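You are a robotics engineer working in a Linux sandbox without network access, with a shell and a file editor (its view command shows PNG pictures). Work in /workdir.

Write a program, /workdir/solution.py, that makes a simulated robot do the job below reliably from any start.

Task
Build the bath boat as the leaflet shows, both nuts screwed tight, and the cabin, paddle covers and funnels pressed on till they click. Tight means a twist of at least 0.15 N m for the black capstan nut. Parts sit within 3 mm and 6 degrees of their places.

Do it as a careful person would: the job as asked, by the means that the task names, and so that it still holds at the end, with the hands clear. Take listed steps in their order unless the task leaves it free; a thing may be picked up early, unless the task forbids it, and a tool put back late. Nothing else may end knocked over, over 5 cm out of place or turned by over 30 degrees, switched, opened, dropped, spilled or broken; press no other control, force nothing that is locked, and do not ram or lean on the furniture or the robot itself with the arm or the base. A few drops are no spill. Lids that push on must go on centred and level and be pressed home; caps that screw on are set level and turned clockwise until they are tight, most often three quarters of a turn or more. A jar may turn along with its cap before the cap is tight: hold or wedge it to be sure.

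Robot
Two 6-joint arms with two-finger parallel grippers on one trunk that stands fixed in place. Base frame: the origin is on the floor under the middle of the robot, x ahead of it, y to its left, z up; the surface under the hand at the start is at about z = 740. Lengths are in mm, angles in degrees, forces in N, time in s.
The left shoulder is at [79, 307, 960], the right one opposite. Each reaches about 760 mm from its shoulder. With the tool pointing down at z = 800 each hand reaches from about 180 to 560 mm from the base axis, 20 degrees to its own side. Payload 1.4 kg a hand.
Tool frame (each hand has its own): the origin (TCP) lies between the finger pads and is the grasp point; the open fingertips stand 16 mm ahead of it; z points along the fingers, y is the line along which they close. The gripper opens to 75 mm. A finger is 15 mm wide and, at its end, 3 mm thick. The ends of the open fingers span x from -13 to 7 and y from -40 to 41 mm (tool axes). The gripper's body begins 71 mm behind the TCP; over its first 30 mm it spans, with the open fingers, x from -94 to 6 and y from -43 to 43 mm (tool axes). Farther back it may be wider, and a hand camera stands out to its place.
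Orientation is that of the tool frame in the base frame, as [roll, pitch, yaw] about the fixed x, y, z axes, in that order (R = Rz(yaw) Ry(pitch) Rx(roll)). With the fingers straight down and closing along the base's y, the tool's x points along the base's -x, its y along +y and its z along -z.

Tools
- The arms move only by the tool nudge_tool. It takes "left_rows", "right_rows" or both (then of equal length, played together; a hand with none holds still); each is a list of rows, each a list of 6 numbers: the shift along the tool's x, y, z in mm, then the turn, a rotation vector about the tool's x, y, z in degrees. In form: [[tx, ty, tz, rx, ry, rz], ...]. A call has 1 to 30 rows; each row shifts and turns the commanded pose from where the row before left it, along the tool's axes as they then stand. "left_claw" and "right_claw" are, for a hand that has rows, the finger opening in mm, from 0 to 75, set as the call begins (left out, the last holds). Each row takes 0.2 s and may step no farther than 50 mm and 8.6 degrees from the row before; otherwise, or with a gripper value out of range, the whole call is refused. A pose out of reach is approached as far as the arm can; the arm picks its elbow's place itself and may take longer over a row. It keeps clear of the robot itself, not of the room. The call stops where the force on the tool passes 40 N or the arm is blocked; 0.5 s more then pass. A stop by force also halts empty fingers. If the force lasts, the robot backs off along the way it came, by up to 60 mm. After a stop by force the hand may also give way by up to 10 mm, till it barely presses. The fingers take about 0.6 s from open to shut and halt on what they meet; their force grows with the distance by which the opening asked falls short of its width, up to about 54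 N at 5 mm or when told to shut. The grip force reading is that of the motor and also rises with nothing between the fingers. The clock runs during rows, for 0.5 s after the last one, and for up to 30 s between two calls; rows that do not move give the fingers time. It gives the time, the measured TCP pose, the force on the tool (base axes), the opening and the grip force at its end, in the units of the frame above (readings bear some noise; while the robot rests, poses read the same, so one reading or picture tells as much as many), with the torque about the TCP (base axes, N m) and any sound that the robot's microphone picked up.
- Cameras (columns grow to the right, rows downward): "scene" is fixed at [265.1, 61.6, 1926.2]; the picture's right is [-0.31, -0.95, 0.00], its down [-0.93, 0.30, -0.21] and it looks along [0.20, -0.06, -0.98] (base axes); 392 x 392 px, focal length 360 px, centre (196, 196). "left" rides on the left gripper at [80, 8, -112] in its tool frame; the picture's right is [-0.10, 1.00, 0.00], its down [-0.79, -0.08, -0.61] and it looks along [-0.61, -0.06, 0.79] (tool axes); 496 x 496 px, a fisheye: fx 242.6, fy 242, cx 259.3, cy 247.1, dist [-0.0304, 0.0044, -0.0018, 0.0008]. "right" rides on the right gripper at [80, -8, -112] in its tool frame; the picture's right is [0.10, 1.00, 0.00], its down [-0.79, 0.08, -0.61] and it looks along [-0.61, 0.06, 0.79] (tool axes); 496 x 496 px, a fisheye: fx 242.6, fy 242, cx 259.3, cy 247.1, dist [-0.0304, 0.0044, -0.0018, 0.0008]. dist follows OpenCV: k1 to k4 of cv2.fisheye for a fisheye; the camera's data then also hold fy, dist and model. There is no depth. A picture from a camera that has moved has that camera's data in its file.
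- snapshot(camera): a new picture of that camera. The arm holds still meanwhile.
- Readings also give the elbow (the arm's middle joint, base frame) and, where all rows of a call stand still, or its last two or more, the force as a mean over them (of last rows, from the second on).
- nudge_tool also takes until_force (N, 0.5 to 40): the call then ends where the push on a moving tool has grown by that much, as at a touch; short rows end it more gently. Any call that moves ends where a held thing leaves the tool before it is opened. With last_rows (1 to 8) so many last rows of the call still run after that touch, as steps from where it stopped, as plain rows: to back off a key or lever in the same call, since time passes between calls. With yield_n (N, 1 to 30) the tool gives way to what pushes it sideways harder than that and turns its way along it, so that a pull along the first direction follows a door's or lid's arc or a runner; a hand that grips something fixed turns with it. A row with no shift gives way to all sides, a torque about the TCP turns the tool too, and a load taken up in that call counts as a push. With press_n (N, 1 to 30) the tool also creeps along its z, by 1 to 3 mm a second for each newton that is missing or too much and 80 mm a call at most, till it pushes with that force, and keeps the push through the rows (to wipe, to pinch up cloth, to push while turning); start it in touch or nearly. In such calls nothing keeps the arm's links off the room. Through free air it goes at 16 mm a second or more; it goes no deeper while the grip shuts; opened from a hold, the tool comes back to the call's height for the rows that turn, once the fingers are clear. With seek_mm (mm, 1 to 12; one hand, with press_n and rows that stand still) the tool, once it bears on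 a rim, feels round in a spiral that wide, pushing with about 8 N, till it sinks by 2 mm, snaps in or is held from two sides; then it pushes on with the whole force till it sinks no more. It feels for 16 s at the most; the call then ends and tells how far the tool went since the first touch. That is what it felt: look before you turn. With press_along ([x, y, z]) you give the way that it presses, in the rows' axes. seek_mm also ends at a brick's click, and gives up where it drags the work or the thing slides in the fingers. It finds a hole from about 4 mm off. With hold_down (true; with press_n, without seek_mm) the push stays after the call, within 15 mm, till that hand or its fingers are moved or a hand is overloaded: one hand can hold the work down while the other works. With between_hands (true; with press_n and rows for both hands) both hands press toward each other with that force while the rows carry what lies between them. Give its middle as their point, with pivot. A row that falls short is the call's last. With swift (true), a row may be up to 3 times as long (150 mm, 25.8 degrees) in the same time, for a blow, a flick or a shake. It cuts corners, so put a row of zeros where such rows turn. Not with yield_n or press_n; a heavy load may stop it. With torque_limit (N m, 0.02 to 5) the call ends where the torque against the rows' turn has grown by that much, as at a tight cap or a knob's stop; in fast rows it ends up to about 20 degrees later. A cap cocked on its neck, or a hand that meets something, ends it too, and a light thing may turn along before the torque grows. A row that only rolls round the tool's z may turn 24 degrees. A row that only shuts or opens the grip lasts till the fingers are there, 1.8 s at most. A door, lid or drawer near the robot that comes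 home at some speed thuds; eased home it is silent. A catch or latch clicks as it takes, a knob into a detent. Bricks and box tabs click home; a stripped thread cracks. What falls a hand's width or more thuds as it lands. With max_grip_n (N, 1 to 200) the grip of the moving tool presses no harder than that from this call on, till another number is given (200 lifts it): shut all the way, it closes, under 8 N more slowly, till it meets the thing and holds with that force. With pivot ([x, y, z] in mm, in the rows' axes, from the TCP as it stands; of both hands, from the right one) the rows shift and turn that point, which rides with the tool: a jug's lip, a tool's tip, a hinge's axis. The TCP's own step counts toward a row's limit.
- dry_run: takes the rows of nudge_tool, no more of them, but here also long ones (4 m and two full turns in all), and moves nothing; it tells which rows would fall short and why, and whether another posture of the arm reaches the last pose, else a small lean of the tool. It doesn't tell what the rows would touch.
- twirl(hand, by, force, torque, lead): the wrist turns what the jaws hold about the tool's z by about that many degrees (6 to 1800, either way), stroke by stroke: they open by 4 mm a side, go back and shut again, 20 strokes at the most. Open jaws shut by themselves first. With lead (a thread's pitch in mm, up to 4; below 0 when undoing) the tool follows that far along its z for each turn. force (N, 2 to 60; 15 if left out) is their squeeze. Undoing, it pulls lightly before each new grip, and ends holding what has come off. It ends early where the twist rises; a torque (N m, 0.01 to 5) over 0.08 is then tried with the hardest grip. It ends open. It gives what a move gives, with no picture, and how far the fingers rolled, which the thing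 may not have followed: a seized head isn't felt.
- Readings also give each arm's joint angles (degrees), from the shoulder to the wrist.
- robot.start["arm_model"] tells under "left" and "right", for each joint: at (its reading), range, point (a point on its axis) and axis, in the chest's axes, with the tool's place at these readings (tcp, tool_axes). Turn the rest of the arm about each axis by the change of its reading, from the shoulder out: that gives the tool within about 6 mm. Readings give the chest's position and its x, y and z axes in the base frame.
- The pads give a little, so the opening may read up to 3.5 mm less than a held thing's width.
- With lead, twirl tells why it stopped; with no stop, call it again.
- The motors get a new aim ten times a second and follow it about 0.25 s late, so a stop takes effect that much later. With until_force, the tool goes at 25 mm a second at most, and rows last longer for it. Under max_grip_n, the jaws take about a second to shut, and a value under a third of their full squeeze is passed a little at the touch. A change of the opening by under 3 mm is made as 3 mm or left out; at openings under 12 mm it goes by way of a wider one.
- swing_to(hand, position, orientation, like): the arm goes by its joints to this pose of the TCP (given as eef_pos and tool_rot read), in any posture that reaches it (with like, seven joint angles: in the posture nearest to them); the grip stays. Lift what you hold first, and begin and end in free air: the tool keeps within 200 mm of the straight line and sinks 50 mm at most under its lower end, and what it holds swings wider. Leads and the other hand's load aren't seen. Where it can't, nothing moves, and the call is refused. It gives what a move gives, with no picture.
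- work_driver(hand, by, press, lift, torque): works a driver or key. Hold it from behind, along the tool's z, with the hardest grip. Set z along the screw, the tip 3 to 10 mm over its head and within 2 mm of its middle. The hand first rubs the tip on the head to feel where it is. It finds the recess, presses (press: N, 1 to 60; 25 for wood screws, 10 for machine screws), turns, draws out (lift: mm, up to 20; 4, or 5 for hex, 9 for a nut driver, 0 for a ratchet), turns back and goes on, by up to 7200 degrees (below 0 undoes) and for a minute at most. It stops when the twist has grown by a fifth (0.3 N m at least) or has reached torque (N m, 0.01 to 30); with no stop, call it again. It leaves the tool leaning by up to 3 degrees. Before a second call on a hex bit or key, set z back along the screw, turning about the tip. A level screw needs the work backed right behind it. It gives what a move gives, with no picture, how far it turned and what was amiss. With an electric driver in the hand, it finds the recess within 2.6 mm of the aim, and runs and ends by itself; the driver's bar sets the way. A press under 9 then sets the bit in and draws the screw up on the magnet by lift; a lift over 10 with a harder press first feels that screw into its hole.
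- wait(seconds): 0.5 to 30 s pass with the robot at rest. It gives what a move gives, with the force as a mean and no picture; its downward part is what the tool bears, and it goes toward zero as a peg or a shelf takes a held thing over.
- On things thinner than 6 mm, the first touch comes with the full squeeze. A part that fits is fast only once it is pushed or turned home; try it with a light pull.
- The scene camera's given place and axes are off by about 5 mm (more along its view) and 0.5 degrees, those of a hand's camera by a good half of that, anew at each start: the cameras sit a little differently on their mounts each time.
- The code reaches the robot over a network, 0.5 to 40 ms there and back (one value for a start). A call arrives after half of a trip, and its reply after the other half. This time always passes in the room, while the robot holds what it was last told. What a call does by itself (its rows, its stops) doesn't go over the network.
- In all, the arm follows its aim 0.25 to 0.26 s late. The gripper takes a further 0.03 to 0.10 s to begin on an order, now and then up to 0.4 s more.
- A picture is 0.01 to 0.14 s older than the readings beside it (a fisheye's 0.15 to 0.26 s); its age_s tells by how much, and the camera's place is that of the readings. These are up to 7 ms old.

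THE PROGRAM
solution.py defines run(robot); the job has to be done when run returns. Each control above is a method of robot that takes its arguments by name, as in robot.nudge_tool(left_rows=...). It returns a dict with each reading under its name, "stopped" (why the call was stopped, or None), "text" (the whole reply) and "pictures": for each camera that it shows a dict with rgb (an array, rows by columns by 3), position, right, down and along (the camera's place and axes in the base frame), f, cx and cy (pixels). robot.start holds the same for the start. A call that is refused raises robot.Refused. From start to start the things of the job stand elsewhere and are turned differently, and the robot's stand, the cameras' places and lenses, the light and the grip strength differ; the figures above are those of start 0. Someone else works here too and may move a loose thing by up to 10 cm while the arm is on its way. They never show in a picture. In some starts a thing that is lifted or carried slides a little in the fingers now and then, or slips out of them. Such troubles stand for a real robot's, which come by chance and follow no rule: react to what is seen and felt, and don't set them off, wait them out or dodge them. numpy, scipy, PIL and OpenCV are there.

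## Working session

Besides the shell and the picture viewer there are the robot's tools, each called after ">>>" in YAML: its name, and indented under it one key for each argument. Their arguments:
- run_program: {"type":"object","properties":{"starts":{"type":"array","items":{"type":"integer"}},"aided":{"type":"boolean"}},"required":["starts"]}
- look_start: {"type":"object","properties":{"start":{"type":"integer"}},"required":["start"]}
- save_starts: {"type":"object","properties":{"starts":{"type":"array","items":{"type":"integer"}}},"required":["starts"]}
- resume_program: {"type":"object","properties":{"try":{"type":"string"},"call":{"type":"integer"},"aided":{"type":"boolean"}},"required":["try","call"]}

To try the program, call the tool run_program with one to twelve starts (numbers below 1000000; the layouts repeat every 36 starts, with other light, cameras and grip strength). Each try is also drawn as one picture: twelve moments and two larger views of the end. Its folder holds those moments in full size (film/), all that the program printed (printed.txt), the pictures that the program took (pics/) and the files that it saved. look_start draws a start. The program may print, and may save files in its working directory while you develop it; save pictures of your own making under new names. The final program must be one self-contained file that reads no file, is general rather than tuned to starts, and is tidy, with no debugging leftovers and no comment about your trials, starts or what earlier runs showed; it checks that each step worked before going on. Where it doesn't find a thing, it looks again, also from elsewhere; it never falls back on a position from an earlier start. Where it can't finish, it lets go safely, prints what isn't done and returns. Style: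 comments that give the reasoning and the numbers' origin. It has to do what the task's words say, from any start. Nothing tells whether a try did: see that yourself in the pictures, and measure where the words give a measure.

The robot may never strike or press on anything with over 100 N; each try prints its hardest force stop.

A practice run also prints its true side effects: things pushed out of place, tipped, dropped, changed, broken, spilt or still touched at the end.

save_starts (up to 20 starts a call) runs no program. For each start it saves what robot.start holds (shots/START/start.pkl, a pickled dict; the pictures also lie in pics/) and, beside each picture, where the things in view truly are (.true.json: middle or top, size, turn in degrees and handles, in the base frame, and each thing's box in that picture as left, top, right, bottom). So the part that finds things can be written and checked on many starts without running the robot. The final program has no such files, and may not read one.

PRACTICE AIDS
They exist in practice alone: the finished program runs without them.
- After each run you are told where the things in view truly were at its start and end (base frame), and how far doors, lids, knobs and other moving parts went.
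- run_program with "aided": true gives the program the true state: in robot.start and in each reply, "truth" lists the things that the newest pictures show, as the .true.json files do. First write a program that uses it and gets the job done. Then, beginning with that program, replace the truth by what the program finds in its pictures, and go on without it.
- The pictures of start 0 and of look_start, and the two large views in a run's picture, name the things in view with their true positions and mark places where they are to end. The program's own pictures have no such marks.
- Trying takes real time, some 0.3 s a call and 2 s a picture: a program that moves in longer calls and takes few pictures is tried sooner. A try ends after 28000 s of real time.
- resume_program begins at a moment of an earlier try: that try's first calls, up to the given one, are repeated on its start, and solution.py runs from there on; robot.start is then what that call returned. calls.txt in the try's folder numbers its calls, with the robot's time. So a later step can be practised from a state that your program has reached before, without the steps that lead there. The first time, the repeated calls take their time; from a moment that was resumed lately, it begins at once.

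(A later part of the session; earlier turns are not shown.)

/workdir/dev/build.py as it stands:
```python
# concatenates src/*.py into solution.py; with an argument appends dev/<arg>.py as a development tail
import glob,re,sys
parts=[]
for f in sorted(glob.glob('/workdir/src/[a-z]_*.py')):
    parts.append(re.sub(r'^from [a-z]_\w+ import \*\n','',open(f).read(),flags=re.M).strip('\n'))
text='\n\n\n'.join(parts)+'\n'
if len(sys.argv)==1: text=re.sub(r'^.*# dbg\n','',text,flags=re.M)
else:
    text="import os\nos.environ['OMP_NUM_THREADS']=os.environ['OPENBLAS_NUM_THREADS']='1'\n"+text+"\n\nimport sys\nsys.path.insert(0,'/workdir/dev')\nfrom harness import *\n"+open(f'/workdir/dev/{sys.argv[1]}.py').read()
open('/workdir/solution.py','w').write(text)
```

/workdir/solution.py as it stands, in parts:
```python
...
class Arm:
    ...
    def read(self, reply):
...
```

```bash
cd /workdir && cat src/h_plan.py
```

```text
from g_motion import *

# ------------------------------------------------------------------ planning

BACK_OFF = 50.0    # the hand comes and goes along its fingers over this length
REGRASP = 3.0      # the cost of taking a part once more; a lean of 45 degrees costs 1


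class Grips:
    """All the ways to hold a thing: the tool's poses in the thing's frame, the pinches, and what each costs."""

    def __init__(self, thing):
        rows, shape = [], thing.shape
        # Where the pinch lies on the pads: how far behind their tips, how far aside, and the cost of that.
        seats = [(8, 0, 0), (5, 0, 0.3), (2.5, 0, 0.8)]
        if (shape.high - shape.low).min() < 12:   # on a flat thing, leaning fingers only get a corner down to it
            seats += [(2.5, 3.5, 1.2), (2.5, -3.5, 1.2)]
        approach = frame(None, np.outer(np.arange(-1, 30, 2.5), -UP))

        def fits(T, opening):
            return (shape.material(fingers_at(T @ approach, opening).reshape(-1, 3)) == UNKNOWN).all()
        for middle, axis, width, cost in thing.pinches:
            closing, first = np.eye(3)[axis], -np.eye(3)[0 if axis == 2 else 2]
            signs = (1, -1) if thing.folds == 1 or axis == 2 or any(middle[:2]) else (1,)   # symmetry gives the rest
            angles = (0,) if axis == 2 and not thing.folds else range(0, 360, 5 if thing.name == 'rudder' else 10)
            for sign, angle, (depth, aside, extra) in product(signs, angles, seats):
                along = rot(angle * closing) @ first
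                T = frame(np.c_[np.cross(sign * closing, along), sign * closing, along], middle) @ shift(aside, 0, depth - 16)
                body = np.abs(apply(T, BODY_POINTS) - shape.middle) - (shape.high - shape.low) / 2
                if body.max(1).min() > 10 and fits(T, width + 2):
                    rows.append((T, middle, width, width + (16 if fits(T, width + 20) else 10), cost + extra))
        self.poses, self.middles, self.widths, self.openings, self.costs = (np.array(column) for column in zip(*rows))


def hold_costs(arm, relief, T, opening):
    """What it costs to work at each of a stack of tool poses: infinite where it can't be done."""
    cost, opening = np.full(len(T), np.inf), np.minimum(opening + np.zeros(len(T)), 75)
    lean = np.arccos(np.clip(-T[:, 2, 2], -1, 1)) / RAD
    tips = T[:, 2, 3] + 16 * T[:, 2, 2] - 6 * np.abs(T[:, 2, 0]) - (opening / 2 + 3) * np.abs(T[:, 2, 1])
    k = np.flatnonzero((lean < np.where(opening > 0, 55, 63)) & (tips > TABLE_Z + 0.8))
    back = T[k] @ shift(z=-BACK_OFF)
    joints = arm.joints_for(np.stack([T[k], back, raised(T[k], 45)]))
    margin = arm.margin(joints).min(0)
    k, back, margin = k[margin > 3], back[margin > 3], margin[margin > 3]
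    free = relief.admits(arm, T[k]) & relief.admits(arm, back)
    k, back, margin = k[free], back[free], margin[free]
    points = np.concatenate([fingers_at(pose, opening[k]) for pose in (T[k], (T[k] + back) / 2, back)], axis=1)
    sight = unit(T[k, :3, :3] @ (arm.mount[:3, 3] - [0, 0, 16]))[:, 2]   # the steeper the view, the better it aims
    cost[k] = ((lean[k] / 45) ** 2 + 2 * np.maximum(1 - margin / 20, 0) ** 2 + 2 * (1 - sight) ** 2
               + 0.6 * (relief.over(points, 6) < 0.8) + np.where(relief.over(points, 2) < 0.8, np.inf, 0))
    cost[k] += 0.7 * (relief.over(apply(T[k], np.linspace((18, 0, 0), arm.mount[:3, 3], 20)), 6) < 0)   # the view is blocked
    # Within 200 mm of the trunk the robot often refuses a pose.
    cost[k] += (np.maximum(210 - np.minimum(apply(back, BODY_POINTS)[..., 0].min(1), T[k, 0, 3] - 20), 0) / 30) ** 2
    for F in arm.failed:   # within 40 mm and 25 degrees
        cost += 2 * ((np.linalg.norm(T[:, :3, 3] - F[:3, 3], axis=1) < 40) & ((T[:, :3, :3] * F[:3, :3]).sum((1, 2)) > 2.81))
    return cost


def stop_costs(arm, relief, thing, grips, poses, play=14):
    """For each pose of a thing and each grip: the cost at the best of the poses that look the same, and which that is."""
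    T = (poses[:, None] @ thing.symmetries)[:, :, None] @ grips.poses
    opening = np.broadcast_to(grips.widths + play, T.shape[:3]).ravel()
    cost = hold_costs(arm, relief, T.reshape(-1, 4, 4), opening).reshape(T.shape[:3])
    return cost.min(1), cost.argmin(1)


class Table:
    """What is known of the table: the room that the hands may use, and the ground that parts may be laid on."""

    def __init__(self, world, pictures):
        self.world = world
        things = [thing for thing in world.things if thing.T is not None]
        corners = np.vstack([apply(thing.T, thing.shape.corners) for thing in things])
        # The walls look like the table, so they aren't seen. No part lies nearer to one than 95 mm.
        self.room = grown(convex_region(np.vstack([corners] + [arm.shoulder for arm in world.arms])), 80) > 0
        i, j = np.mgrid[2:GRID[0]:4, 2:GRID[1]:4]
        points = np.stack([CORNER[0] + CELL * i, CORNER[1] + CELL * j, 0 * i + TABLE_Z], -1).reshape(-1, 3)
        votes, count = np.zeros((2, len(points)))
        for picture in pictures:
            P = apply(inv(picture.T), points)
            pixels, distance = picture.project(P), np.linalg.norm(P, axis=1)
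            k = np.flatnonzero(picture.shows(pixels) & (distance < 600))
            k = k[~np.isfinite(cast_scene(world.bodies(picture), unit(P[k]))[0])]
            lit = picture.sample(pixels[k], picture.raw).mean(-1) > 0.72 * picture.table.mean()   # the floor is darker
            votes[k] += lit * picture.sample(pixels[k], picture.likeness(TABLE)) / distance[k] ** 2
            count[k] += 1 / distance[k] ** 2
        bare, other = (np.kron(x.reshape(i.shape), np.ones((4, 4))) > 0 for x in (votes > 0.5 * count, votes < 0.5 * count))
        covered = grown((Relief(things, self.room).height > TABLE_Z).astype(np.uint8), 24) > 0
        ground = bare | (convex_region(corners) > 0) & (covered | ~other)
        ground = cv2.morphologyEx(ground.astype(np.uint8), cv2.MORPH_CLOSE, np.ones((13, 13)))
        self.ground = (ground > 0) & (depth_in(self.room) > 40)
        self.reserved = np.zeros(GRID, bool)   # where the boat is to be built

    def relief(self, without=None):
        return Relief([thing for thing in self.world.things
                       if thing.T is not None and not thing.holder and thing is not without], self.room)

    def stages(self, thing, relief, fineness):
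        """Poses in which a thing can be laid down, at roomy places within easy reach."""
        space = depth_in(self.ground & ~self.reserved & (relief.height <= TABLE_Z))
        turned = np.array([turn(z=yaw) @ rest for rest in thing.rests for yaw in
                           np.arange(0, 360 if thing.folds or rest[2, 2] < 0.99 else 1, 15 if thing.shape.radius > 100 else 30 / fineness)])
        outlines = apply(turned, thing.shape.skeleton)[..., :2]
        i, j = np.nonzero(space[::6, ::6] > 20)
        places = CORNER + 6 * CELL * np.c_[i, j]
        gaps = np.array([space[cells(place + outlines)].min(1) for place in places]).reshape(len(places), len(turned))
        far = np.array([np.linalg.norm(places - arm.shoulder[:2], axis=1) for arm in self.world.arms])
        cost = (np.abs(far.min(0) - 370) + 0.3 * far.max(0)) / 100 - np.minimum(gaps, 45).mean(1) / 15
        chosen, poses = [], []
        for k in np.argsort(cost):
            apart = (np.linalg.norm(places[chosen] - places[k], axis=1) > 55 / fineness).all()
            if apart and gaps[k].max() > 12 and len(chosen) < 22 * fineness ** 2.5:
                chosen.append(k)
                poses += list(shift(*places[k], TABLE_Z) @ turned[gaps[k] > 12])
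        return np.array(poses).reshape(-1, 4, 4)

    def touches(self, arm, spot, most_lean):
        """Poses in which the lowest corner of the shut fingertips touches a spot."""
        lean, side, roll = np.mgrid[-15:most_lean + 1:5, -15:16:5, -105:106:15].reshape(3, -1)
        R = about(2, heading(spot - arm.shoulder)) @ about(1, 180 - lean) @ about(0, side) @ about(2, roll)
        corner = np.clip(-8 * R[:, 2], -1, 1) * [6, 2.7, 16]
        return frame(R, spot - (R * corner[:, None]).sum(-1))

    def tow(self, thing):
        """For a thing that no hand can take: an arm, its touch on the thing's top, and the way to slide it to a better place."""
        relief, outline = self.relief(without=thing), apply(thing.T, thing.shape.skeleton)
        spot = apply(thing.T, thing.pinches[0][0])
        spot[2] = Relief([thing], self.room).grown[2][cells(spot)]
        space, ground, best = depth_in(relief.height <= TABLE_Z), depth_in(self.ground), (np.inf,)
        for arm in self.world.arms:
            T = self.touches(arm, spot, 60)
            first = hold_costs(arm, self.relief(), raised(T, 6), 0)
            T, first = T[np.argsort(first)[:60]], np.sort(first)[:60]
            for angle, length in product(range(0, 360, 15), (50, 80, 110, 140)):
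                way = length * about(2, angle)[:, 0]
                gaps = [space[cells(outline + k * way)].min() for k in np.linspace(0.2, 1, 12)]
                cost = (first + hold_costs(arm, relief, shift(*way) @ raised(T, 6), 0) + 8 * np.mean(np.less(gaps, 5))
                        + abs(np.linalg.norm((spot + way - arm.shoulder)[:2]) - 400) / 25 - min(gaps[-1], 40) / 20
                        + max(20 - ground[cells(spot + way)], 0))
                if cost.min() < best[0]:
                    best = cost.min(), arm, inv(thing.T) @ T[np.argmin(cost)], way
        if np.isinf(best[0]):
            raise Setback(f'no hand gets at the {thing.name}')
        return best[1:]

    def berth(self, hull, fixed):
        """Where to build the boat, and what lies in the way there.

        The nuts need an upright hand, which reaches about 460 mm from its shoulder; leaning, it reaches 600 with ease.
        """
        others = [thing for thing in self.world.things if thing is not hull and thing.T is not None]
        distances = [depth_in(Relief([thing], self.room).height <= TABLE_Z) for thing in others]
        support = depth_in(self.ground)
        x, y = np.mgrid[-184:151:8, -32:33:8].reshape(2, -1)
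        body = np.c_[x, y, 0 * x][(np.abs(y) < np.interp(x, [-151, -150, 85, 150], [9, 37, 37, 2]))]
        envelope = np.vstack([body] + [(x, y, 0) for x in (-40, -25, -10, 5, 20) for y in (-56, -44, 44, 56)])
        x, y, yaw = np.mgrid[370:501:8, -108:109:12, -30:31:6].reshape(3, -1)
        T = frame(about(2, yaw + 90 * np.sign(hull.T[1, 0])), np.c_[x, y, 0 * x + TABLE_Z])
        T = np.concatenate([hull.T[None], T])
        moved = np.arange(len(T)) > 0
        points = apply(T, [(x, 0, 0) for x in (*POSTS, -10, -166, 112)])[..., :2]
        left, right = (np.linalg.norm(points - arm.shoulder[:2], axis=2) for arm in self.world.arms)

        def excess(value, limit, scale):
            return (np.maximum(value - limit, 0) / scale) ** 2
        cost = (excess(np.minimum(left, right)[:, :2], 405, 22).sum(1) + excess(np.maximum(left, right)[:, 2], 440, 70)
                + excess(right[:, 3:], 560, 50).sum(1) + excess(-points[..., 0].min(1), -330, 25) + 2.0 * moved
                + excess(-points[:, 2, 0], -392, 10) + excess(-points[:, 3, 0], -375, 12)
                + excess(-support[cells(apply(T, body))].min(1), -22, 6) * moved)
        gaps = np.array([distance[cells(apply(T, envelope))].min(1) for distance in distances])
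        blocking = gaps < np.where(moved, 20, 10)
        cost += np.array([50 if thing in fixed else 1.5 for thing in others]) @ blocking
        best = np.argmin(cost)
        self.reserved = grown(convex_region(apply(T[best], envelope)), 24) > 0
        return T[best] if best else None, [thing for thing, blocks in zip(others, blocking[:, best]) if blocks and thing not in fixed]


class Route:
    """The cheapest way for a thing to its goal, with either arm, laying it down and taking it anew where that pays.

    Without a goal, any free place on the table will do.
    """

    def __init__(self, table, thing, grips, goal=None):
        self.thing, self.grips, self.goal = thing, grips, goal
        self.arms, self.relief = table.world.arms, table.relief(without=thing)
        self.stages, self.onward = np.zeros((0, 4, 4)), np.zeros(0)
        # The cost that remains once an arm holds the thing by a grip
        self.remaining = np.array([self.goal_costs(arm, grips)[0] for arm in self.arms])
        for fineness, enough in ((1, -1 if thing.holder else REGRASP + 1.5), (2, 30)):
            if (self.best_stop() if thing.holder else self.first_hold()).cost < enough:
                break
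            self.stages = table.stages(thing, self.relief, fineness)
            cost = np.array([self.stage_costs(arm, grips)[0] for arm in self.arms])   # by arm, stage and grip
            for _ in range(3):
                self.onward = (cost + (grips.costs + self.remaining)[:, None]).min((0, 2)) + REGRASP
                self.onward = self.onward if goal is not None else np.zeros(len(self.stages))
                self.remaining = np.minimum(self.remaining, (cost + self.onward[:, None]).min(1, initial=np.inf))

    def goal_costs(self, arm, grips):
        if self.goal is None:
            return np.full((2, len(grips.poses)), np.inf)
        cost, symmetry = stop_costs(arm, self.relief, self.thing, grips, self.goal[None], 8)
        return 1.5 * cost[0] + grips.costs, symmetry[0]

    def stage_costs(self, arm, grips):
        parts = [stop_costs(arm, self.relief, self.thing, grips, poses) for poses in
                 np.array_split(self.stages, 1 + len(self.stages) * len(self.thing.symmetries) * len(grips.poses) // 4000)]
        return [np.concatenate(column) for column in zip(*parts)]

    def first_hold(self):
        """The cheapest way to take the thing where it lies.

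        At the edge of the reach the hand can't choose its heading, so a small thing may be taken askew.
        """
        thing, best = self.thing, SimpleNamespace(cost=np.inf)
        for skew in (0, 12, -12, 24, -24, 36, -36) if thing.shape.radius < 60 else (0,):
            T = shift(*thing.middle()) @ turn(z=skew) @ shift(*-thing.middle()) @ thing.T
            for arm, remaining in zip(self.arms, self.remaining):
                cost, symmetry = stop_costs(arm, self.relief, thing, self.grips, T[None], 14 + abs(skew) / 3)
                total = cost[0] + self.grips.costs + remaining + (3 + abs(skew) / 8 if skew else 0)
                k = np.argmin(total)
                if total[k] < best.cost:
                    S = thing.symmetries[symmetry[0, k]]
                    best = SimpleNamespace(cost=total[k], arm=arm, pose=S @ self.grips.poses[k], skew=skew,
                                           middle=apply(S, self.grips.middles[k]), width=self.grips.widths[k],
                                           opening=self.grips.openings[k] + abs(skew) / 3, failures=0)
        return best

    def best_stop(self):
        """For the thing as it is held now: the pose to bring it to, and the symmetry if that is its goal."""
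        thing, arm, best = self.thing, self.thing.holder, SimpleNamespace(cost=np.inf)
        slip = twist_to(arm.planned.pose, inv(thing.T))
        slip *= (np.abs(slip) > [3, 3, 3, 6, 6, 6]).any()   # the plan's margins allow for less

        def held(share):
            return SimpleNamespace(poses=twisted(arm.planned.pose, share * slip)[None], widths=np.array([arm.planned.width]), costs=0)
        (cost,), (k,) = self.goal_costs(arm, held(1))
        if cost < best.cost:
            symmetry = thing.symmetries[k]
            best = SimpleNamespace(cost=cost + 2 * arm.planned.failures, pose=self.goal @ symmetry, symmetry=symmetry)
        for share in (1, 0.7, 0.4, 0):   # what has turned too far in the fingers to be laid flat is let down on a corner
            if len(self.stages) and (share == 1 or np.isinf(best.cost)):
                costs, symmetries = (column[:, 0] for column in self.stage_costs(arm, held(share)))
                costs += np.minimum(self.onward, 40)
                k = np.argmin(costs)
                if costs[k] < best.cost:
                    T = self.stages[k] @ thing.symmetries[symmetries[k]]
                    T = T if share == 1 else T @ held(share).poses[0] @ thing.T
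                    best = SimpleNamespace(cost=costs[k], pose=raised(T, TABLE_Z - apply(T, thing.shape.corners)[:, 2].min()), symmetry=None)
        return best
```

```bash
cd /workdir && cat src/i_hands.py
```

```text
from h_plan import *

# ------------------------------------------------------------------ handling

SQUEEZE = 30   # N: holds the heaviest part ten times over, and is harmless to hard plastic
PITCH = 1.25   # of the posts' M8 thread
TIGHT = 0.27   # N m: the 0.15 asked for, and more than the joints' friction can add to the reading


class Hands:
    """Takes, lays down and fits parts, aiming by the hand's own camera."""

    def __init__(self, world, table, boat):
        self.world, self.table, self.boat = world, table, boat
        self.watcher = None   # the idle arm, while its camera is on the work

    def use(self, arm, aim=None):
        """Only one arm works at a time; the other waits, raised, on its own side."""
        for other in sorted(self.world.arms, key=lambda other: other is not self.watcher):
            other.aimed = None
            if (other is not arm or other is self.watcher) and np.abs(other.q - other.parked).max() > 5:
                travel(other, self.table.relief(), other.pose_at(other.parked))
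        self.watcher = None
        if arm:
            arm.aimed = aim

    def clicked(self):
        """Whether a click was heard since the last part was brought to the boat."""
        return any(arm.clicks for arm in self.world.arms)

    # ---- looking

    def see(self, arm, *things, unsettled=None):
        """Take a picture and fit these things in it, in this order. Returns the fits of those that were found."""
        world, found = self.world, {}
        picture = world.look(arm)
        for thing in things:
            if thing.holder is arm:
                world.jostle([thing], 0.2, 0.3)
                upsets = [world.sliding([thing], 3, 6), world.sliding([thing], 6, 25)]
            elif thing.holder:
                upsets = [world.sliding([thing], 3, 6)]
            elif thing is unsettled:
                upsets = [world.spread(thing, [4, 4, 6, 8, 8, 6])]
            elif thing not in self.boat:
                upsets = [world.sliding([thing], 8, 10), world.spread(thing, [5, 5, 5, 12, 12, 8])]
            else:
                upsets = [] if set(found) & set(self.boat) else [world.sliding(self.boat, 8, 4)]
            fit = world.observe(picture, thing, 0.56, upsets)
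            if fit:
                found[thing] = fit
        return found

    def landmarks(self, base):
        """The big parts of the boat, and the base; the deck first, as it hides most of the hull."""
        return sorted((thing for thing in self.boat if thing is base or thing.name in ('hull', 'deck', 'roof')),
                      key=lambda thing: thing.name != 'deck')

    def sees_boat(self, arm, base):
        """Look at the held part and the boat, with both cameras if they are there. Whether enough of the boat showed."""
        held = [arm.held] * bool(arm.held)
        fits = list(self.see(arm, *held, *self.landmarks(base)).items())
        if self.watcher:
            fits += self.see(self.watcher, *self.landmarks(base), *held).items()
        return sum(fit.length for thing, fit in fits if thing in self.boat) > 100

    def approach(self, arm, T, base, claw=None, poses=()):
        """Go to a pose over the boat, and make sure where the boat is. Given the poses to come, the other camera joins in."""
        world, relief = self.world, self.table.relief()
        travel(arm, relief, T, claw)
        world.jostle(self.boat, 2, 0.7)
        if poses:
            world.jostle([arm.held], 1.5, 1)
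            path = vantage(world, relief, arm, base, poses)
            if path is not None:
                self.watcher = world.other(arm)
                self.watcher.follow(path, 75)
        if not self.sees_boat(arm, base):
            self.landmarks(None)[0].lost = True
            raise Setback('the boat is not where it was')

    # ---- taking and laying down

    def close_in(self, arm, thing, tool, claw):
        """Come near a thing on the table, looking at it from two distances. tool gives the pose for a distance."""
        self.use(arm, tool(0))
        travel(arm, self.table.relief(), tool(BACK_OFF), claw)
        depth = apply(thing.T, thing.shape.corners)[:, 2].max() - apply(tool(0), (0, 0, 16))[2]
        for back in (BACK_OFF, np.clip(depth + 4, 18, 32)):
            arm.settle(tool(back), back / 5, turn_tolerance=3)
            self.world.jostle([thing], 1.5, 1.5)
            if not self.see(arm, thing):
                thing.lost = True
                raise Setback(f'the {thing.name} is not where it was')

    def pick(self, thing, hold):
        arm, world = hold.arm, self.world

        def tool(back):
            middle = apply(thing.T, hold.middle)
            return shift(*middle) @ turn(z=hold.skew) @ shift(*-middle) @ thing.T @ hold.pose @ shift(z=-back)
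        self.close_in(arm, thing, tool, hold.opening)
        arm.settle(tool(0), 1.2, turn_tolerance=1.5, tries=3)
        T = inv(arm.pose()) @ thing.T
        arm.grip(0, max_grip_n=SQUEEZE)
        if not max(hold.width - 5, 1.5) < arm.opening < hold.width + 2 + abs(hold.skew) / 3:
            world.jostle([thing], 4, 8)
            raise Setback(f'the fingers missed the {thing.name}')
        # The fingers centre the pinch between them and turn it square to themselves.
        middle = apply(T, hold.middle)
        closing = T[:3, :3] @ hold.pose[:3, 1]
        square = frame(rot(unit(np.cross(closing, [0, 1, 0])) * angle_between(closing, [0, 1, 0])))
        pinch = middle * [1, 0, 1]
        world.place(thing, shift(*pinch) @ square @ shift(*-middle) @ T, [1.5, 0.5, 1, 1, 1.5, 1.5], arm, pinch)
        arm.held, arm.pinch, arm.span, arm.planned = thing, pinch, arm.opening, hold
        arm.step_to(raised(arm.pose(), 35), learn=False, speed=0.2)
        self.see(arm, thing)

    def let_go(self, arm):
        """Book the held thing as standing where it is now."""
        thing, arm.held = arm.held, None
        self.world.place(thing, thing.pose(), LYING)

    def release(self, arm):
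        """Open by 5 mm a side, which no part has anything in the way of, and back off along the fingers."""
        self.let_go(arm)
        arm.grip(arm.opening + 10)
        arm.step_to(arm.pose() @ shift(z=-BACK_OFF), learn=False, speed=0.25)
        arm.swing(arm.command)

    def put_down(self, thing, T):
        arm = thing.holder
        self.use(arm, T @ inv(thing.T))
        travel(arm, self.table.relief(), raised(arm.aimed, 20))
        self.see(arm, thing)
        arm.settle(raised(T, 5) @ inv(thing.T), 2.5, turn_tolerance=2)
        arm.step_to(raised(T, -2.5) @ inv(thing.T), learn=False, speed=0.1)
        self.release(arm)
        self.world.place(thing, laid_flat(thing, thing.T, thing.rests), LYING)
        thing.lost = not self.see(arm, thing)

    def tow(self, thing):
        """Slide a thing along with 5 N on its top: the rubber fingertips grip it far better than the table does."""
        arm, touch, way = self.table.tow(thing)
        self.close_in(arm, thing, lambda back: thing.T @ touch @ shift(z=-back), 40)
        arm.grip(0)
        arm.settle(thing.T @ touch, 1.5, tries=2)
        arm.push(arm.command, 5)
        arm.sweep(shift(*way) @ arm.pose(), force=5)
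        self.world.place(thing, shift(*way) @ thing.T, LYING)
        arm.step_to(raised(arm.pose(), 45), learn=False, speed=0.25)
        thing.lost = True

    # ---- fitting

    def insert(self, thing, slot, base, symmetry):
        """Slide a held part onto its place.

        The parts have about 0.6 mm of play, and the arm lands as far off from stroke to stroke.
        So it tries with a light touch till the part sinks; rubbing or pressing would drag the boat.
        """
        arm, world = thing.holder, self.world

        def seat():
            return base.T @ slot.T @ symmetry

        def tool(height):
            return raised(seat(), height) @ inv(thing.T)

        def offset():   # under load, the arm bends and reads too low
            return thing.pose()[:3, 3] - seat()[:3, 3] + 0.4 * max(arm.force[2], 0) * UP

        def look():
            self.sees_boat(arm, base)
            if np.linalg.norm(twist_to(held, thing.T)[3:]) > 10:
                raise Setback(f'the {thing.name} has turned in the fingers')

        def slide_home():
            """Whether the part goes all the way, rather than tipping or slipping in the fingers."""
            for _ in range(5):
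                if offset()[2] > slot.rest + 1.5 and arm.force[2] < 7:
                    arm.go_on(min(offset()[2] - slot.rest + 2, 14), 0)
                    print('   home', offset(), arm.force)   # dbg
            if arm.force[2] > 4:   # or the hand would spring down as it lets go
                arm.swing(arm.q)
            world.jostle(self.boat, 1, 0.4)
            world.jostle([thing], 1, 2)
            self.sees_boat(arm, base)
            print('   there', offset(), twist_to(seat(), thing.pose())[3:], arm.force)   # dbg
            return (self.clicked() or offset()[2] - slot.rest < min(0.5 * (slot.depth - slot.rest), 6)
                    and np.linalg.norm(offset()[:2]) < 3 and np.linalg.norm(twist_to(seat(), thing.pose())[3:5]) < 5)
        self.use(arm, tool(0))
        held, arm.clicks, world.other(arm).clicks = thing.T, 0, 0
        # It comes from the side that is away from whatever stands next to its place.
        shifts = 5 * about(2, np.arange(0, 360, 15))[..., 0]
        heights = self.table.relief().over(load_points(arm, frame(None, shifts) @ tool(slot.depth + 8)), 6)
        aside = 8 * unit(shifts[heights > 0].sum(0).round())
        self.approach(arm, shift(*aside) @ tool(slot.depth + 18), base, None,
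                      [tool(slot.depth), tool(0), tool(slot.depth + 30), tool(0) @ shift(z=-BACK_OFF)])
        aims = np.mgrid[-3:3.1:0.25, -3:3.1:0.25].reshape(2, -1).T
        chance = (1 + (aims ** 2).sum(1) / 0.6) ** -2.0   # of the part being truly centred when it seems to be there
        way = arm.way_down(tool(slot.depth + 3), aside / 2)
        print('   aside', aside, way)   # dbg
        lead = way * DEAD_BAND
        for attempt in range(20):
            aim = aims[np.argmax(chance)]
            new = arm.come_down(shift(*aim) @ tool(slot.depth + 3), way, lead)
            if np.linalg.norm(arm.force) > 9:
                raise Setback(f'something is in the way of the {thing.name}')
            if np.linalg.norm(arm.force) < 3.5:
                lead = new if lead is None else lead + (new - lead) / min(attempt + 1, 3)
            look()
            print('   hover', aim, offset() - slot.depth * UP, twist_to(seat(), thing.pose())[3:], arm.force)   # dbg
            if offset()[2] > slot.depth - 2.3:
                if np.linalg.norm(offset()[:2] - aim) > 1.3 or offset()[2] > slot.depth + 10:
                    continue
                chance *= 1 - 0.6 * np.exp(-0.5 * ((aims - offset()[:2]) ** 2).sum(1) / 0.55 ** 2)
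                arm.go_on(offset()[2] - slot.depth + 5.5, way)
                print('   down', offset() - slot.depth * UP, arm.force)   # dbg
            if offset()[2] < slot.depth - 2.3:
                if slide_home():
                    arm.clashes = world.other(arm).clashes = 0
                    return
                arm.step_to(raised(arm.pose(), slot.depth + 8 - offset()[2]), learn=False, speed=0.15)
                look()
            world.jostle(self.boat, 0.3, 0.1)
        raise Setback(f'the {thing.name} does not go on')

    def screw(self, nut, slot, base):
        """Turn a nut down its post, stroke by stroke, till it is tight.

        The hand presses down meanwhile: unweighted, the boat would turn along at 0.06 N m.
        """
        world, seat = self.world, base.T @ slot.T
        gap = np.clip(nut.T[2, 3] - seat[2, 3], 0, slot.rest)

        def tool(yaw, height=0.0):   # the fingertips reach to 6 mm from the nut's underside
            return frame(about(2, yaw) @ DOWN, apply(base.T @ slot.T, (0, 0, gap + 22 + height)))
        # The longest stroke that an arm has room for, with 20 degrees to spare; it spans whole ribs of the nut.
        costs = np.array([hold_costs(arm, self.table.relief(without=nut), tool(np.arange(0, 360, 5)), 36) for arm in world.arms])
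        costs = np.array([np.max([np.roll(costs, k, axis=1) for k in range(9 * ribs + 5)], axis=0) + 12 / ribs for ribs in (1, 2, 3, 4)])
        if np.isinf(costs.min()):
            raise Setback(f'no hand stands upright over the {nut.name}')
        ribs, which, k = np.unravel_index(np.argmin(costs), costs.shape)
        arm, start, stroke = world.arms[which], 5 * k, 45 * (ribs + 1)
        print('   screw', arm.side, start, stroke, costs.min(), gap)   # dbg
        self.use(arm)
        self.approach(arm, tool(start, 36), base, 44)
        arm.settle(tool(start, 25), 2, tries=3)
        for _ in range(3600 // stroke):
            arm.settle(tool(start), 1.5, tries=3)
            arm.follow([arm.command] * 2 + [arm.q + arm.spring(arm.q, 10)], claw=0, max_grip_n=SQUEEZE)
            if abs(arm.opening - 26) > 4:
                raise Setback(f'the fingers missed the {nut.name}')
            try:
                arm.sweep(frame(tool(start - stroke), arm.pose()[:3, 3] - PITCH * stroke / 360 * UP), -stroke, 10, torque_limit=0.15)
                tight = False
            except Setback:
                tight = self.tighten(arm)
            turned = wrap(start - heading(-arm.pose()[:, 0]) - 100) + 100
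            print('   stroke', round(turned), arm.force, arm.torque, arm.opening, arm.pose()[:3, 3] - tool(0)[:3, 3])   # dbg
            gap = 0 if tight else max(gap - PITCH * turned / 360, 0)
            world.tie(nut, base, raised(base.T @ slot.T, gap), [0.2] * 6)
            if tight:
                arm.grip(40)
                arm.step_to(raised(arm.pose(), 45), learn=False, speed=0.25)
                world.jostle(self.boat, 3, 3)
                return arm
            arm.sweep(tool(start, 3), turned, claw=40)
            world.jostle(self.boat, 3, 2)
            self.sees_boat(arm, base)
        raise Setback(f'the {nut.name} does not get tight')

    def tighten(self, arm):
        """Wind on in small steps. The twist must show both in the reading and in how far the last joint trails."""
        arm.follow([arm.command, arm.q + arm.spring(arm.q, 15)], claw=0, max_grip_n=200)
        T, start = arm.pose(), arm.q - arm.joints_for(arm.pose())
        for angle in range(3, 25, 3):
            q = start + arm.joints_for(twisted(T, np.r_[0, 0, 0, -angle * UP]))
            arm.follow([q + arm.spring(q, 15 + angle / 4)])
            twist = min(arm.torque[2], ((arm.command - arm.q - DEAD_BAND) * STIFFNESS)[5])
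            print('   tighten', angle, round(twist, 2), arm.torque[2], arm.force)   # dbg
            if twist > TIGHT or angle >= 9 and twist < 0.08:
                break
        arm.swing(arm.q)
        return twist > TIGHT

    def press(self, thing, spot):
        """Press on a spot with shut fingertips, harder and harder, till it clicks."""
        relief, arms = self.table.relief(), self.world.arms
        T = np.array([self.table.touches(arm, apply(thing.T, spot), 30) for arm in arms])
        costs = np.array([hold_costs(arm, relief, raised(poses, 4), 0) for arm, poses in zip(arms, T)]) + 16 * (1 + T[..., 2, 2])
        if np.isinf(costs.min()):
            raise Setback(f'no hand gets at the {thing.name}')
        which, k = np.unravel_index(np.argmin(costs), costs.shape)
        arm, offset = arms[which], T[which, k, :3, 3] - apply(thing.T, spot)

        def tool(height):
            return frame(T[which, k], apply(thing.T, spot) + offset + height * UP)
        self.use(arm, tool(0))
        self.approach(arm, tool(25), thing, 40)
        arm.grip(0)
        way = arm.way_down(tool(3), 4 * unit(apply(thing.T, spot) - apply(self.boat[0].T, (-10, 0, 0))) * ('cover' in thing.name))
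        lead = arm.come_down(tool(3), way, way * DEAD_BAND)
        self.sees_boat(arm, thing)
        if np.linalg.norm(twist_to(arm.pose(), tool(3))[:2]) > 1.5:
            arm.come_down(tool(3), way, lead)
        arm.go_on(8, way)
        touch = arm.command
        for force in (10, 18, 25, 31, 35):
            arm.push(touch, force)
            print('   pushed', arm.side, force, apply(arm.pose(), (0, 0, 16)) - apply(thing.T, spot), arm.force)   # dbg
            if self.clicked():
                break
        arm.push(touch, 0)
        arm.step_to(tool(45), learn=False, speed=0.25)
        arm.grip(50)
        if not self.clicked():
            raise Setback(f'the {thing.name} does not click')

    def regroup(self):
        """After a setback: note what didn't work, and get the hands clear, the watching one first."""
        for arm in sorted(self.world.arms, key=lambda arm: arm is not self.watcher):
            if arm.held and (arm.opening < 1.5 or 'left the tool' in str(arm.reply['stopped'])):
                arm.held.lost = True
                self.let_go(arm)
            if arm.aimed is not None:
                arm.failed.append(arm.aimed)
            if arm.held:
                arm.planned.failures += 1
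            with suppress(Setback):
                if arm is self.watcher:
                    travel(arm, self.table.relief(), arm.pose_at(arm.parked))
                    self.watcher = None
                elif arm.pose()[2, 3] < TABLE_Z + 160:
                    arm.swing(arm.q)
                    if not arm.held:
                        arm.grip(arm.opening + 12)
                    arm.follow(np.clip(arm.joints_for(raised(arm.pose() @ shift(z=-15), 20)[None]), LOWEST, HIGHEST), speed=0.2)
```

```bash
cd /workdir && cat src/j_job.py; cat dev/spy.py; cat dev/harness.py
```

```text
from i_hands import *

# ----------------------------------------------------------------------- job

# Survey poses of the left hand (the right one's are mirrored): x, y, z, the way it faces, its tilt forward.
LOOKOUTS = ((400, 170, 970, -20, 18), (330, 130, 950, -15, 0), (340, 340, 950, 5, 0), (420, 390, 940, 40, 22),
            (520, 350, 920, 5, 30), (500, 140, 920, -10, 30))
LEDGES = {'deck': RIM + DECK, 'cabin': RIM + DECK + CABIN + 2}   # heights on the boat where a dropped part may lie


class Job:
    def __init__(self, robot):
        self.robot, self.things = robot, kit()
        self.world = World(robot, self.things)
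        self.part = {thing.name: thing for thing in self.things}
        self.boat = [self.part['hull']]   # the parts that move as one
        self.pictures, self.grips, self.misses, self.table, self.hands = [], {}, [], None, None

    def lookout(self, arm, k):
        x, y, z, facing, tilt = LOOKOUTS[k]
        return arm.joints_for(shift(x, arm.sign * y, z) @ turn(z=arm.sign * facing) @ turn(y=180 - tilt))

    def glance(self, arm, q):
        """Go to q, take a picture and calibrate on the fingers and the hull."""
        world, hull = self.world, self.part['hull']
        with suppress(Setback):   # a picture from nearby will do
            arm.follow(q)
        picture = world.look(arm)
        self.pictures.append(picture)
        world.observe(picture)
        if hull.T is None:
            for score, T in sightings(world, [picture], hull)[:1]:
                if score > 0.45:
                    world.place(hull, shift(T[0, 3], T[1, 3], TABLE_Z) @ turn(z=heading(T[:, 0])), [25, 25, 0.1, 0.05, 0.05, 6])
        if hull.T is not None:
            world.observe(picture, hull)

    def calibrate(self, arm):
        visited, home = [arm.q], self.lookout(arm, 0)
        for k in range(8):
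            target = apply(self.part['hull'].T, [60 * (k % 3 - 1), 0, 20])
            T = viewpoints(arm, target, (330, 260)[k % 2])
            x, y, z = np.concatenate([apply(T, BODY_POINTS), fingers_at(T, 75)], axis=1).T
            # The room isn't known yet, but this box over the middle of the table is free.
            options = arm.joints_for(T[((x > SHELF) & (x < 620) & (np.abs(y) < 480) & (z > TABLE_Z + 110)).all(0)])
            if len(options):
                apart = np.linalg.norm((options[:, None] - visited) * [1, 1, 1, 1, 1, 0.4], axis=2).min(1)
                visited.append(options[np.argmax(apart)])
                self.glance(arm, [home, visited[-1]])
        with suppress(Setback):
            arm.follow([home, arm.parked])

    def survey(self):
        for arm in self.world.arms:
            arm.swing(arm.parked)
        doubt = self.world.P.copy()
        for arm in self.world.arms:
            for k in range(len(LOOKOUTS)):
                self.glance(arm, [self.lookout(arm, k)])
            arm.swing(arm.parked)
        hull = self.part['hull']
        if hull.T is None:
            raise Setback('the hull is nowhere to be seen')
        for arm in self.world.arms:
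            self.calibrate(arm)
        # The first pictures were fitted from a poor guess, so start the filter anew from where it has got to.
        for _ in range(2):
            self.world.P = doubt.copy()
            self.world.loosen(hull, [25, 25, 0.1, 0.05, 0.05, 6])
            self.world.review(self.pictures[::-1], [None, hull])

    def take_stock(self):
        """Find all parts in the survey's pictures. The small pale ones come last: they resemble patches of the cabin."""
        world, part = self.world, self.part
        pale = [part['ballast bar'], part['wheelhouse']]
        assign(world, self.pictures, [thing for thing in self.things if thing.T is None and thing.colours and thing not in pale], self.things)
        assign(world, self.pictures, pale, self.things)
        if part['wheels'].T is not None and part['mast'].T is not None:
            wheels, mast = part['wheels'].middle(), part['mast'].middle()
            world.place(part['holder'], shift(*wheels[:2], TABLE_Z) @ turn(z=heading(mast - wheels) - heading(SOCKET)), LYING)
            for thing in self.things:
                if thing.T is not None and thing.pinches and not thing.perches:
                    allow_leaning(world, thing, [part['holder']])
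        world.review(self.pictures, [thing for thing in self.things if thing.T is not None and thing.colours])
        for thing in self.things:
            thing.lost = thing.T is None and bool(thing.colours)
        self.table = Table(world, self.pictures)
        self.pictures = []
        self.hands = Hands(world, self.table, self.boat)

    def views_of(self, place, distance):
        """Three views of a place for a free hand: the steepest, and two from other sides."""
        relief, views = self.table.relief(), []
        for arm in sorted(self.world.arms, key=lambda arm: np.linalg.norm(place - arm.shoulder) + 300 * bool(arm.held)):
            T = viewpoints(arm, place, distance)
            T = T[relief.admits(arm, T) & (relief.over(fingers_at(T, 75), 14) > (90 if arm.held else 25))]
            sights = unit((T @ arm.mount)[:, :3, 3] - place)
            merit = sights[:, 2].copy()
            while len(T) and len(views) < 3:
                k = np.argmax(merit)
                views.append((arm, T[k]))
                merit -= np.maximum(0.5 - np.linalg.norm(sights - sights[k], axis=1), 0)
        return views

    def spot(self, thing, pictures, level, enough):
        """Search pictures for a thing that stands so high over the table. Places where it was missed twice don't count."""
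        world, relief = self.world, self.table.relief()
        others = [other for other in self.things if other.T is not None and not other.holder]
        misses = np.reshape([place for other, place in self.misses if other is thing], (-1, 3))

        def allowed(place):
            borne = thing in self.boat or relief.grown[14][cells(place)] > TABLE_Z + level - 5
            return borne and relief.room[cells(place)] and (np.linalg.norm(misses - place, axis=1) < 20).sum() < 2
        thing.stands = [raised(rest, level) for rest in thing.perches + thing.rests]
        small = [other for other in others if other.shape.radius < 80 and -4 < other.middle()[2] - TABLE_Z - level - 4 < 45]
        assign(world, pictures, [thing], small, enough, allowed)
        if thing.T is not None and thing not in self.boat:
            allow_leaning(world, thing, others)

    def find(self, thing):
        """Look for a thing that isn't where it was: first around there, then all over the table, and on the boat too."""
        world, pictures = self.world, []
        was = {other: other.T for other in (self.boat if thing in self.boat else [thing])}
        levels = [thing.T[2, 3] - TABLE_Z] if thing in self.boat else [0] + [
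            level for name, level in LEDGES.items() if self.part[name] in self.boat]
        views = [(arm, arm.pose_at(self.lookout(arm, k))) for arm in world.arms for k in range(len(LOOKOUTS))]
        if thing.T is not None:
            self.misses.append((thing, thing.middle()))
            views = self.views_of(np.r_[thing.middle()[:2], TABLE_Z], 290) + views[::1 if thing.middle()[1] > 0 else -1]
        for arm, T in views:
            self.hands.use(arm)
            travel(arm, self.table.relief(), T, None if arm.held else 75)
            pictures.append(world.look(arm))
            for level in levels if len(pictures) > 1 else ():
                for other in was:
                    other.T = None
                self.spot(thing, pictures, level, np.interp(len(pictures), [2, len(views)], [0.55, 0.25]))
                thing.lost = thing.T is None
                for other, T in was.items():
                    if thing.lost:
                        other.T = T
                    elif other is not thing:
                        world.tie(other, thing, thing.T @ inv(was[thing]) @ T, [0.3] * 6)
                if not thing.lost:
                    return
        self.misses = []
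        raise Setback(f'the {thing.name} is nowhere to be seen')

    def fetch(self, thing, goal):
        """Get the thing into a hand that can bring it to its goal. Returns the symmetry it will get there with."""
        if thing.shape not in self.grips:
            self.grips[thing.shape] = Grips(thing)
        for _ in range(6):
            if thing.lost:
                self.find(thing)
            route = Route(self.table, thing, self.grips[thing.shape], goal)
            if not thing.holder:
                hold = route.first_hold()
                if np.isinf(hold.cost):
                    self.hands.tow(thing)
                    continue
                self.hands.pick(thing, hold)
            stop = route.best_stop()
            if np.isinf(stop.cost):
                raise Setback(f'no way to put down the {thing.name}')
            if stop.symmetry is not None:
                return stop.symmetry
            self.hands.put_down(thing, stop.pose)
            if goal is None:
                return None
        raise Setback(f'the {thing.name} gets no nearer to its place')

    def moor(self):
        """Set the hull where both hands can work on it."""
        hull = self.part['hull']
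        if not hull.holder:
            self.berth, blocking = self.table.berth(hull, [self.part['holder'], self.part['deck']])
            for thing in [arm.held for arm in self.world.arms if arm.held] + blocking:
                self.fetch(thing, None)
        if self.berth is not None:
            self.fetch(hull, self.berth)
            self.hands.put_down(hull, self.berth)

    def sits(self, slot, arm=None, wanted=2):
        """Whether a part is on its place, but for the last of the way. One view can't tell high from near, so it takes two."""
        world, hands, thing, base = self.world, self.hands, self.part[slot.part], self.part[slot.base]
        seats = slot.T @ thing.symmetries
        seat = seats[np.argmax(((base.T @ seats)[:, :3, :3] * thing.T[:3, :3]).sum((1, 2)))]
        height = np.clip((thing.T - base.T @ seat)[2, 3], 0, slot.rest)
        world.tie(thing, base, raised(base.T @ seat, height), [1.2, 1.2, 2.5, 2.5, 2.5, 1.5])
        world.jostle(self.boat, 1, 0.4)
        marks = [other for other in hands.landmarks(base) if other is not thing]

        def right():
            off = twist_to(base.T @ seat, thing.T)
            print('   misfit', count, off)   # dbg
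            off[2] -= np.clip(off[2], 0, 1.5 * slot.rest)
            if slot.screws:   # once on its post a nut can't be askew; and if it has caught, it must not be lifted again
                return np.linalg.norm(off[:3]) < 6
            return np.linalg.norm(off[:3]) < 2.7 and np.linalg.norm(off[3:]) < 5   # the task allows 3 mm and 6 degrees
        count = sum(thing in hands.see(eye, *marks, thing, unsettled=thing) for eye in (hands.watcher, arm) if eye)
        for eye, T in self.views_of(thing.middle(), 200):
            if count >= wanted and right():
                return True
            hands.use(eye)
            travel(eye, self.table.relief(), T, 75)
            count += thing in hands.see(eye, *marks, thing, unsettled=thing)
        thing.lost = count == 0
        return count > 0 and right()

    def mount(self, slot):
        thing, base, hands, arm = self.part[slot.part], self.part[slot.base], self.hands, None
        if thing not in self.boat:
            symmetry = self.fetch(thing, base.T @ slot.T)
            arm = thing.holder
            try:
                hands.insert(thing, slot, base, symmetry)
            except Setback:
                if not hands.clicked():   # the click's jolt may stop the arm
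                    raise
            self.boat.append(thing)
            hands.release(arm)
        if not (slot.spot and hands.clicked()) and not self.sits(slot, arm):
            self.boat.remove(thing)
            raise Setback(f'the {thing.name} does not sit right')
        if slot.screws:
            arm = hands.screw(thing, slot, base)
            if not self.sits(slot, arm, 1) or (thing.T - base.T @ slot.T)[2, 3] > 3:
                thing.lost = False
                raise Setback(f'the {thing.name} is not down on the deck')
        if slot.spot:
            if not hands.clicked():
                hands.press(thing, slot.spot)
            self.world.tie(thing, base, frame(thing.T, (base.T @ slot.T)[:3, 3]), [0.3] * 6)

    def persist(self, step, *arguments):
        """Carry out a step; after a setback, see how things stand and go on from there."""
        for attempt in range(10):
            try:
                if attempt:
                    self.hands.regroup()
                for thing in self.boat:
                    if thing.lost:
                        self.find(thing)
                return step(*arguments)
            except Setback as setback:
                reason = setback
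                print('  SETBACK', reason)   # dbg
        raise reason

    def withdraw(self):
        """Lay down whatever is still held, and get both hands clear."""
        for arm in self.world.arms:
            if arm.held:
                self.fetch(arm.held, None)
        self.hands.use(None)


def run(robot):
    job, left = Job(robot), list(SLOTS)
    try:
        job.survey()
        job.take_stock()
        with suppress(Setback):   # the boat may still be built where it lies
            job.persist(job.moor)
        job.persist(job.withdraw)
        while left:
            job.persist(job.mount, left[0])
            del left[0]
        print('The boat is built.')
    except Setback as setback:
        print(f'Stopped: {setback}. Not done: {", ".join(slot.part for slot in left)}.')
    if job.hands:
        try:
            job.persist(job.withdraw)
        except Setback as setback:
            print(f'The hands are not clear: {setback}.')
# development only: logging wrappers; exec'd inside the built solution
import pickle,time,contextlib,traceback,sys,os
np.set_printoptions(precision=1,suppress=True,linewidth=200)
LOOKS=open('looks.pkl','wb');REC=[None];BASE=[0]
def ncall(): return REC[0].n+BASE[0]
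def _wrap(cls,name,before=None,after=None):
    f=getattr(cls,name)
    def g(self,*a,**k):
        if before: before(self,*a,**k)
        r=f(self,*a,**k)
        if after: after(self,r,*a,**k)
        return r
    setattr(cls,name,g)
_seen=[]
def _obs(w,r,p,thing=None,*a,**k):
    if thing is None or getattr(p,'n',None)!=REC[0].n: return
    _seen.append(f"{thing.name.split()[-1][:5]}{'' if r else '!'} {w.last.merit:.2f}/{w.last.length:.0f}")
    pickle.dump((p.n,p.T,p.arm.side,p.arm.mount,p.arm.opening,thing.name,w.last.T,w.last.score,bool(r),{t.name:inv(p.T)@t.pose() for t in w.things if t.T is not None}),LOOKS);LOOKS.flush()
def _look(w,p,arm): p.n=REC[0].n;_seen.clear()
_wrap(World,'observe',after=_obs);_wrap(World,'look',after=_look)
_wrap(Hands,'see',after=lambda h,r,arm,*t,**k: print(f'  #{REC[0].n} see',arm.side[0],' '.join(_seen)))
def lean(T): return round(float(np.degrees(np.arccos(np.clip(-T[2,2],-1,1)))))
_wrap(Hands,'pick',lambda h,t,hold: print(f' pick {t.name} {hold.arm.side} at',t.middle()[:2].round(),'lean',lean(t.T@hold.pose),'w',hold.width,'skew',hold.skew,f'cost {hold.cost:.1f} call',ncall()),
      lambda h,r,t,hold: print('  held: span',hold.arm.span,'pinch',apply(t.T,hold.middle),'planned',apply(inv(hold.pose),hold.middle),'turned',twist_to(inv(hold.pose),t.T)[3:]))
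_wrap(Hands,'put_down',lambda h,t,T: print(f' put {t.name} at',apply(T,t.shape.middle)[:2].round(),'lean',lean(T@inv(t.T)),'call',ncall()))
_wrap(Hands,'insert',lambda h,t,s,b,S,*a: print(f' insert {t.name} lean',lean(b.T@s.T@S@inv(t.T)),'call',ncall()))
def _read(a,r,reply):
    extra={k:v for k,v in reply.items() if not k.startswith(('left','right','chest','head','stopped ','stops so')) and k not in('t','text','pictures','truth','arm_model') and v}
    if extra and REC[0]: print(f'  #{REC[0].n}',extra)
_wrap(Arm,'read',after=_read)
def save_job(job,step):
    r=job.robot;pics=job.pictures;job.pictures=[];job.robot=job.world.robot=None;g=job.grips;job.grips={}
    for a in job.world.arms: a.robot=None;a.reply={k:v for k,v in a.reply.items() if k!='pictures'}
    state=dict(P=job.world.P,table=job.world.table,arms=[{k:v for k,v in vars(a).items() if k not in('robot','held','planned')} for a in job.world.arms],
      things={t.name:t.T for t in job.things},more={t.name:(t.stands,t.lost) for t in job.things},tab={k:v for k,v in vars(job.table).items() if k!='world'},boat=[t.name for t in job.boat],step=step,call=ncall(),t=r.last['t'])
    pickle.dump(state,open(f'state{step}.pkl','wb'))
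    job.robot=job.world.robot=r;job.pictures=pics;job.grips=g
    for a in job.world.arms: a.robot=r
def load_job(rec):
    """Find the saved state whose clock and pose match the resumed start."""
    import glob
    for f in sorted(glob.glob('/workdir/runs/*/state*.pkl'),reverse=True):
        st=pickle.load(open(f,'rb'))
        if abs(st['t']-rec.start['t'])<0.15: break
    else: raise RuntimeError('no state')
    start=dict(rec.start);first=pickle.load(open('/workdir/shots/0/start.pkl','rb'))
    rec.start={**first,**{k:v for k,v in start.items() if k!='pictures'}}
    job=Job(rec);job.world.P=st['P'];job.world.table=st['table']
    for a,v in zip(job.world.arms,st['arms']): vars(a).update(v)
    for t in job.things:
        t.T=st['things'][t.name]
        if 'more' in st: t.stands,t.lost=st['more'][t.name]
    job.table=Table.__new__(Table);vars(job.table).update(st['tab']);job.table.world=job.world
    job.boat[:]=[job.part[n] for n in st['boat']];job.hands=Hands(job.world,job.table,job.boat);job.grips={};BASE[0]=st['call']
    print('resumed',f);return job,st['step']
def drive(robot,steps_of,last=99):
    rec=REC[0]=Recorder(robot);out=[]
    with open('log.txt','w',buffering=1) as f, contextlib.redirect_stdout(f):
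        try:
            if robot.start['t']>1: job,done=load_job(rec)
            else: job,done=Job(rec),-1
            for k,(name,step) in enumerate(steps_of(job)):
                if done<k<=last:
                    t0=time.process_time();print('==',k,name,'call',ncall());step();save_job(job,k);out.append(f'{k}:{ncall()}');print(f'   cpu {time.process_time()-t0:.0f}')
        except BaseException as e:
            traceback.print_exc(file=f);out.append(repr(e)[:150])
    print(' '.join(out))

TRUE={'rudder':'rudder','wheels':'wheels','bar':'bar','deck':'deck','nut':'nut','cabin':'boat cabin','roof':'roof','funnel':'funnel','wheelhouse':'wheelhouse','ring':'ring','mast':'mast'}
def report(job,slot):
    seen=REC[0].seen;th=job.part[slot.part];key=TRUE.get(slot.part.split()[-1],slot.part.split()[0]+' paddle')
    ref=[t for t in seen if 'hull' in t['name']];me=[t for t in seen if key in t['name']]
    if not ref or not me: return
    H=frame(turn(z=ref[0]['yaw']),ref[0]['centre'])@shift(*-job.part['hull'].shape.middle)
    T=slot.T;b=slot.base
    while b!='hull': s=[s for s in SLOTS if s.part==b][0];T=s.T@T;b=s.base
    t=min(me,key=lambda t:np.linalg.norm(t['centre']-apply(H@T,th.shape.middle)))
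    print('  TRUE',slot.part,apply(inv(H),t['centre'])-apply(T,th.shape.middle),'yaw',wrap(t['yaw']-ref[0]['yaw']),'tilt',t['tilt'],'hull',ref[0]['centre'],ref[0]['yaw'])
_wrap(Hands,'tow',lambda h,t: print(' tow',t.name,t.middle().round(),'call',ncall()))
_wrap(Job,'find',lambda j,t: print(' find',t.name,'call',ncall()),lambda j,r,t: print('  found at',t.middle().round(),'up',t.T[2,:3],'call',ncall()))
import pickle,cv2,numpy as np,time,traceback,copy
cv2.setNumThreads(1)
def pack(r):
    r=dict(r)
    if r.get('pictures'):
        r['pictures']={k:{**p,'rgb':cv2.imencode('.png',np.asarray(p['rgb']),[cv2.IMWRITE_PNG_COMPRESSION,1])[1]} for k,p in r['pictures'].items()}
    return r
def unpack(r):
    r=dict(r)
    if r.get('pictures'):
        r['pictures']={k:{**p,'rgb':cv2.imdecode(p['rgb'],cv2.IMREAD_COLOR)} for k,p in r['pictures'].items()}
    return r
class Recorder:
    """Logs every call and its reply to calls.pkl (a stream of pickles)."""
    def __init__(s,robot):
        s.seen=[];s.robot=robot;s.start=robot.start;s.Refused=robot.Refused;s.n=0;s.f=open('calls.pkl','wb');s.put('start',{},robot.start);s.last=robot.start
    def put(s,name,kw,r): pickle.dump((name,kw,pack(r)),s.f);s.f.flush()
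    def __getattr__(s,name):
        if name.startswith('__'): raise AttributeError(name)
        def call(**kw):
            r=getattr(s.robot,name)(**kw);s.n+=1;s.put(name,kw,r);s.last=r if 't' in r else s.last;s.seen=r.get('truth') or s.seen;return r
        return call
def stream(path):
    L=[]
    with open(path,'rb') as f:
        while True:
            try: L.append(pickle.load(f))
            except EOFError: return L
class Ended(BaseException): pass
class Replay:
    class Refused(Exception): pass
    def __init__(s,run,n=0):
        s.L=stream(f'/workdir/runs/{run}/calls.pkl');s.start=unpack(s.L[0][2]);s.n=n
    def __getattr__(s,name):
        if name.startswith('__'): raise AttributeError(name)
        def call(**kw):
            k=s.n+1
            while k<len(s.L) and s.L[k][0]!='snapshot': k+=1
            if name!='snapshot':
                k-=1
                while s.L[k][0]=='snapshot': k-=1
                return {**s.L[k][2],'stopped':None,'text':''}
            if k>=len(s.L): raise Ended(k)
            s.n=k;return unpack(s.L[k][2])
        return call
```

```bash
cd /workdir && python3 dev/build.py tail_steps && python3 -c "import ast;ast.parse(open('solution.py').read())" && cp -r src tmp/src_029
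```

```text
(no output)
```

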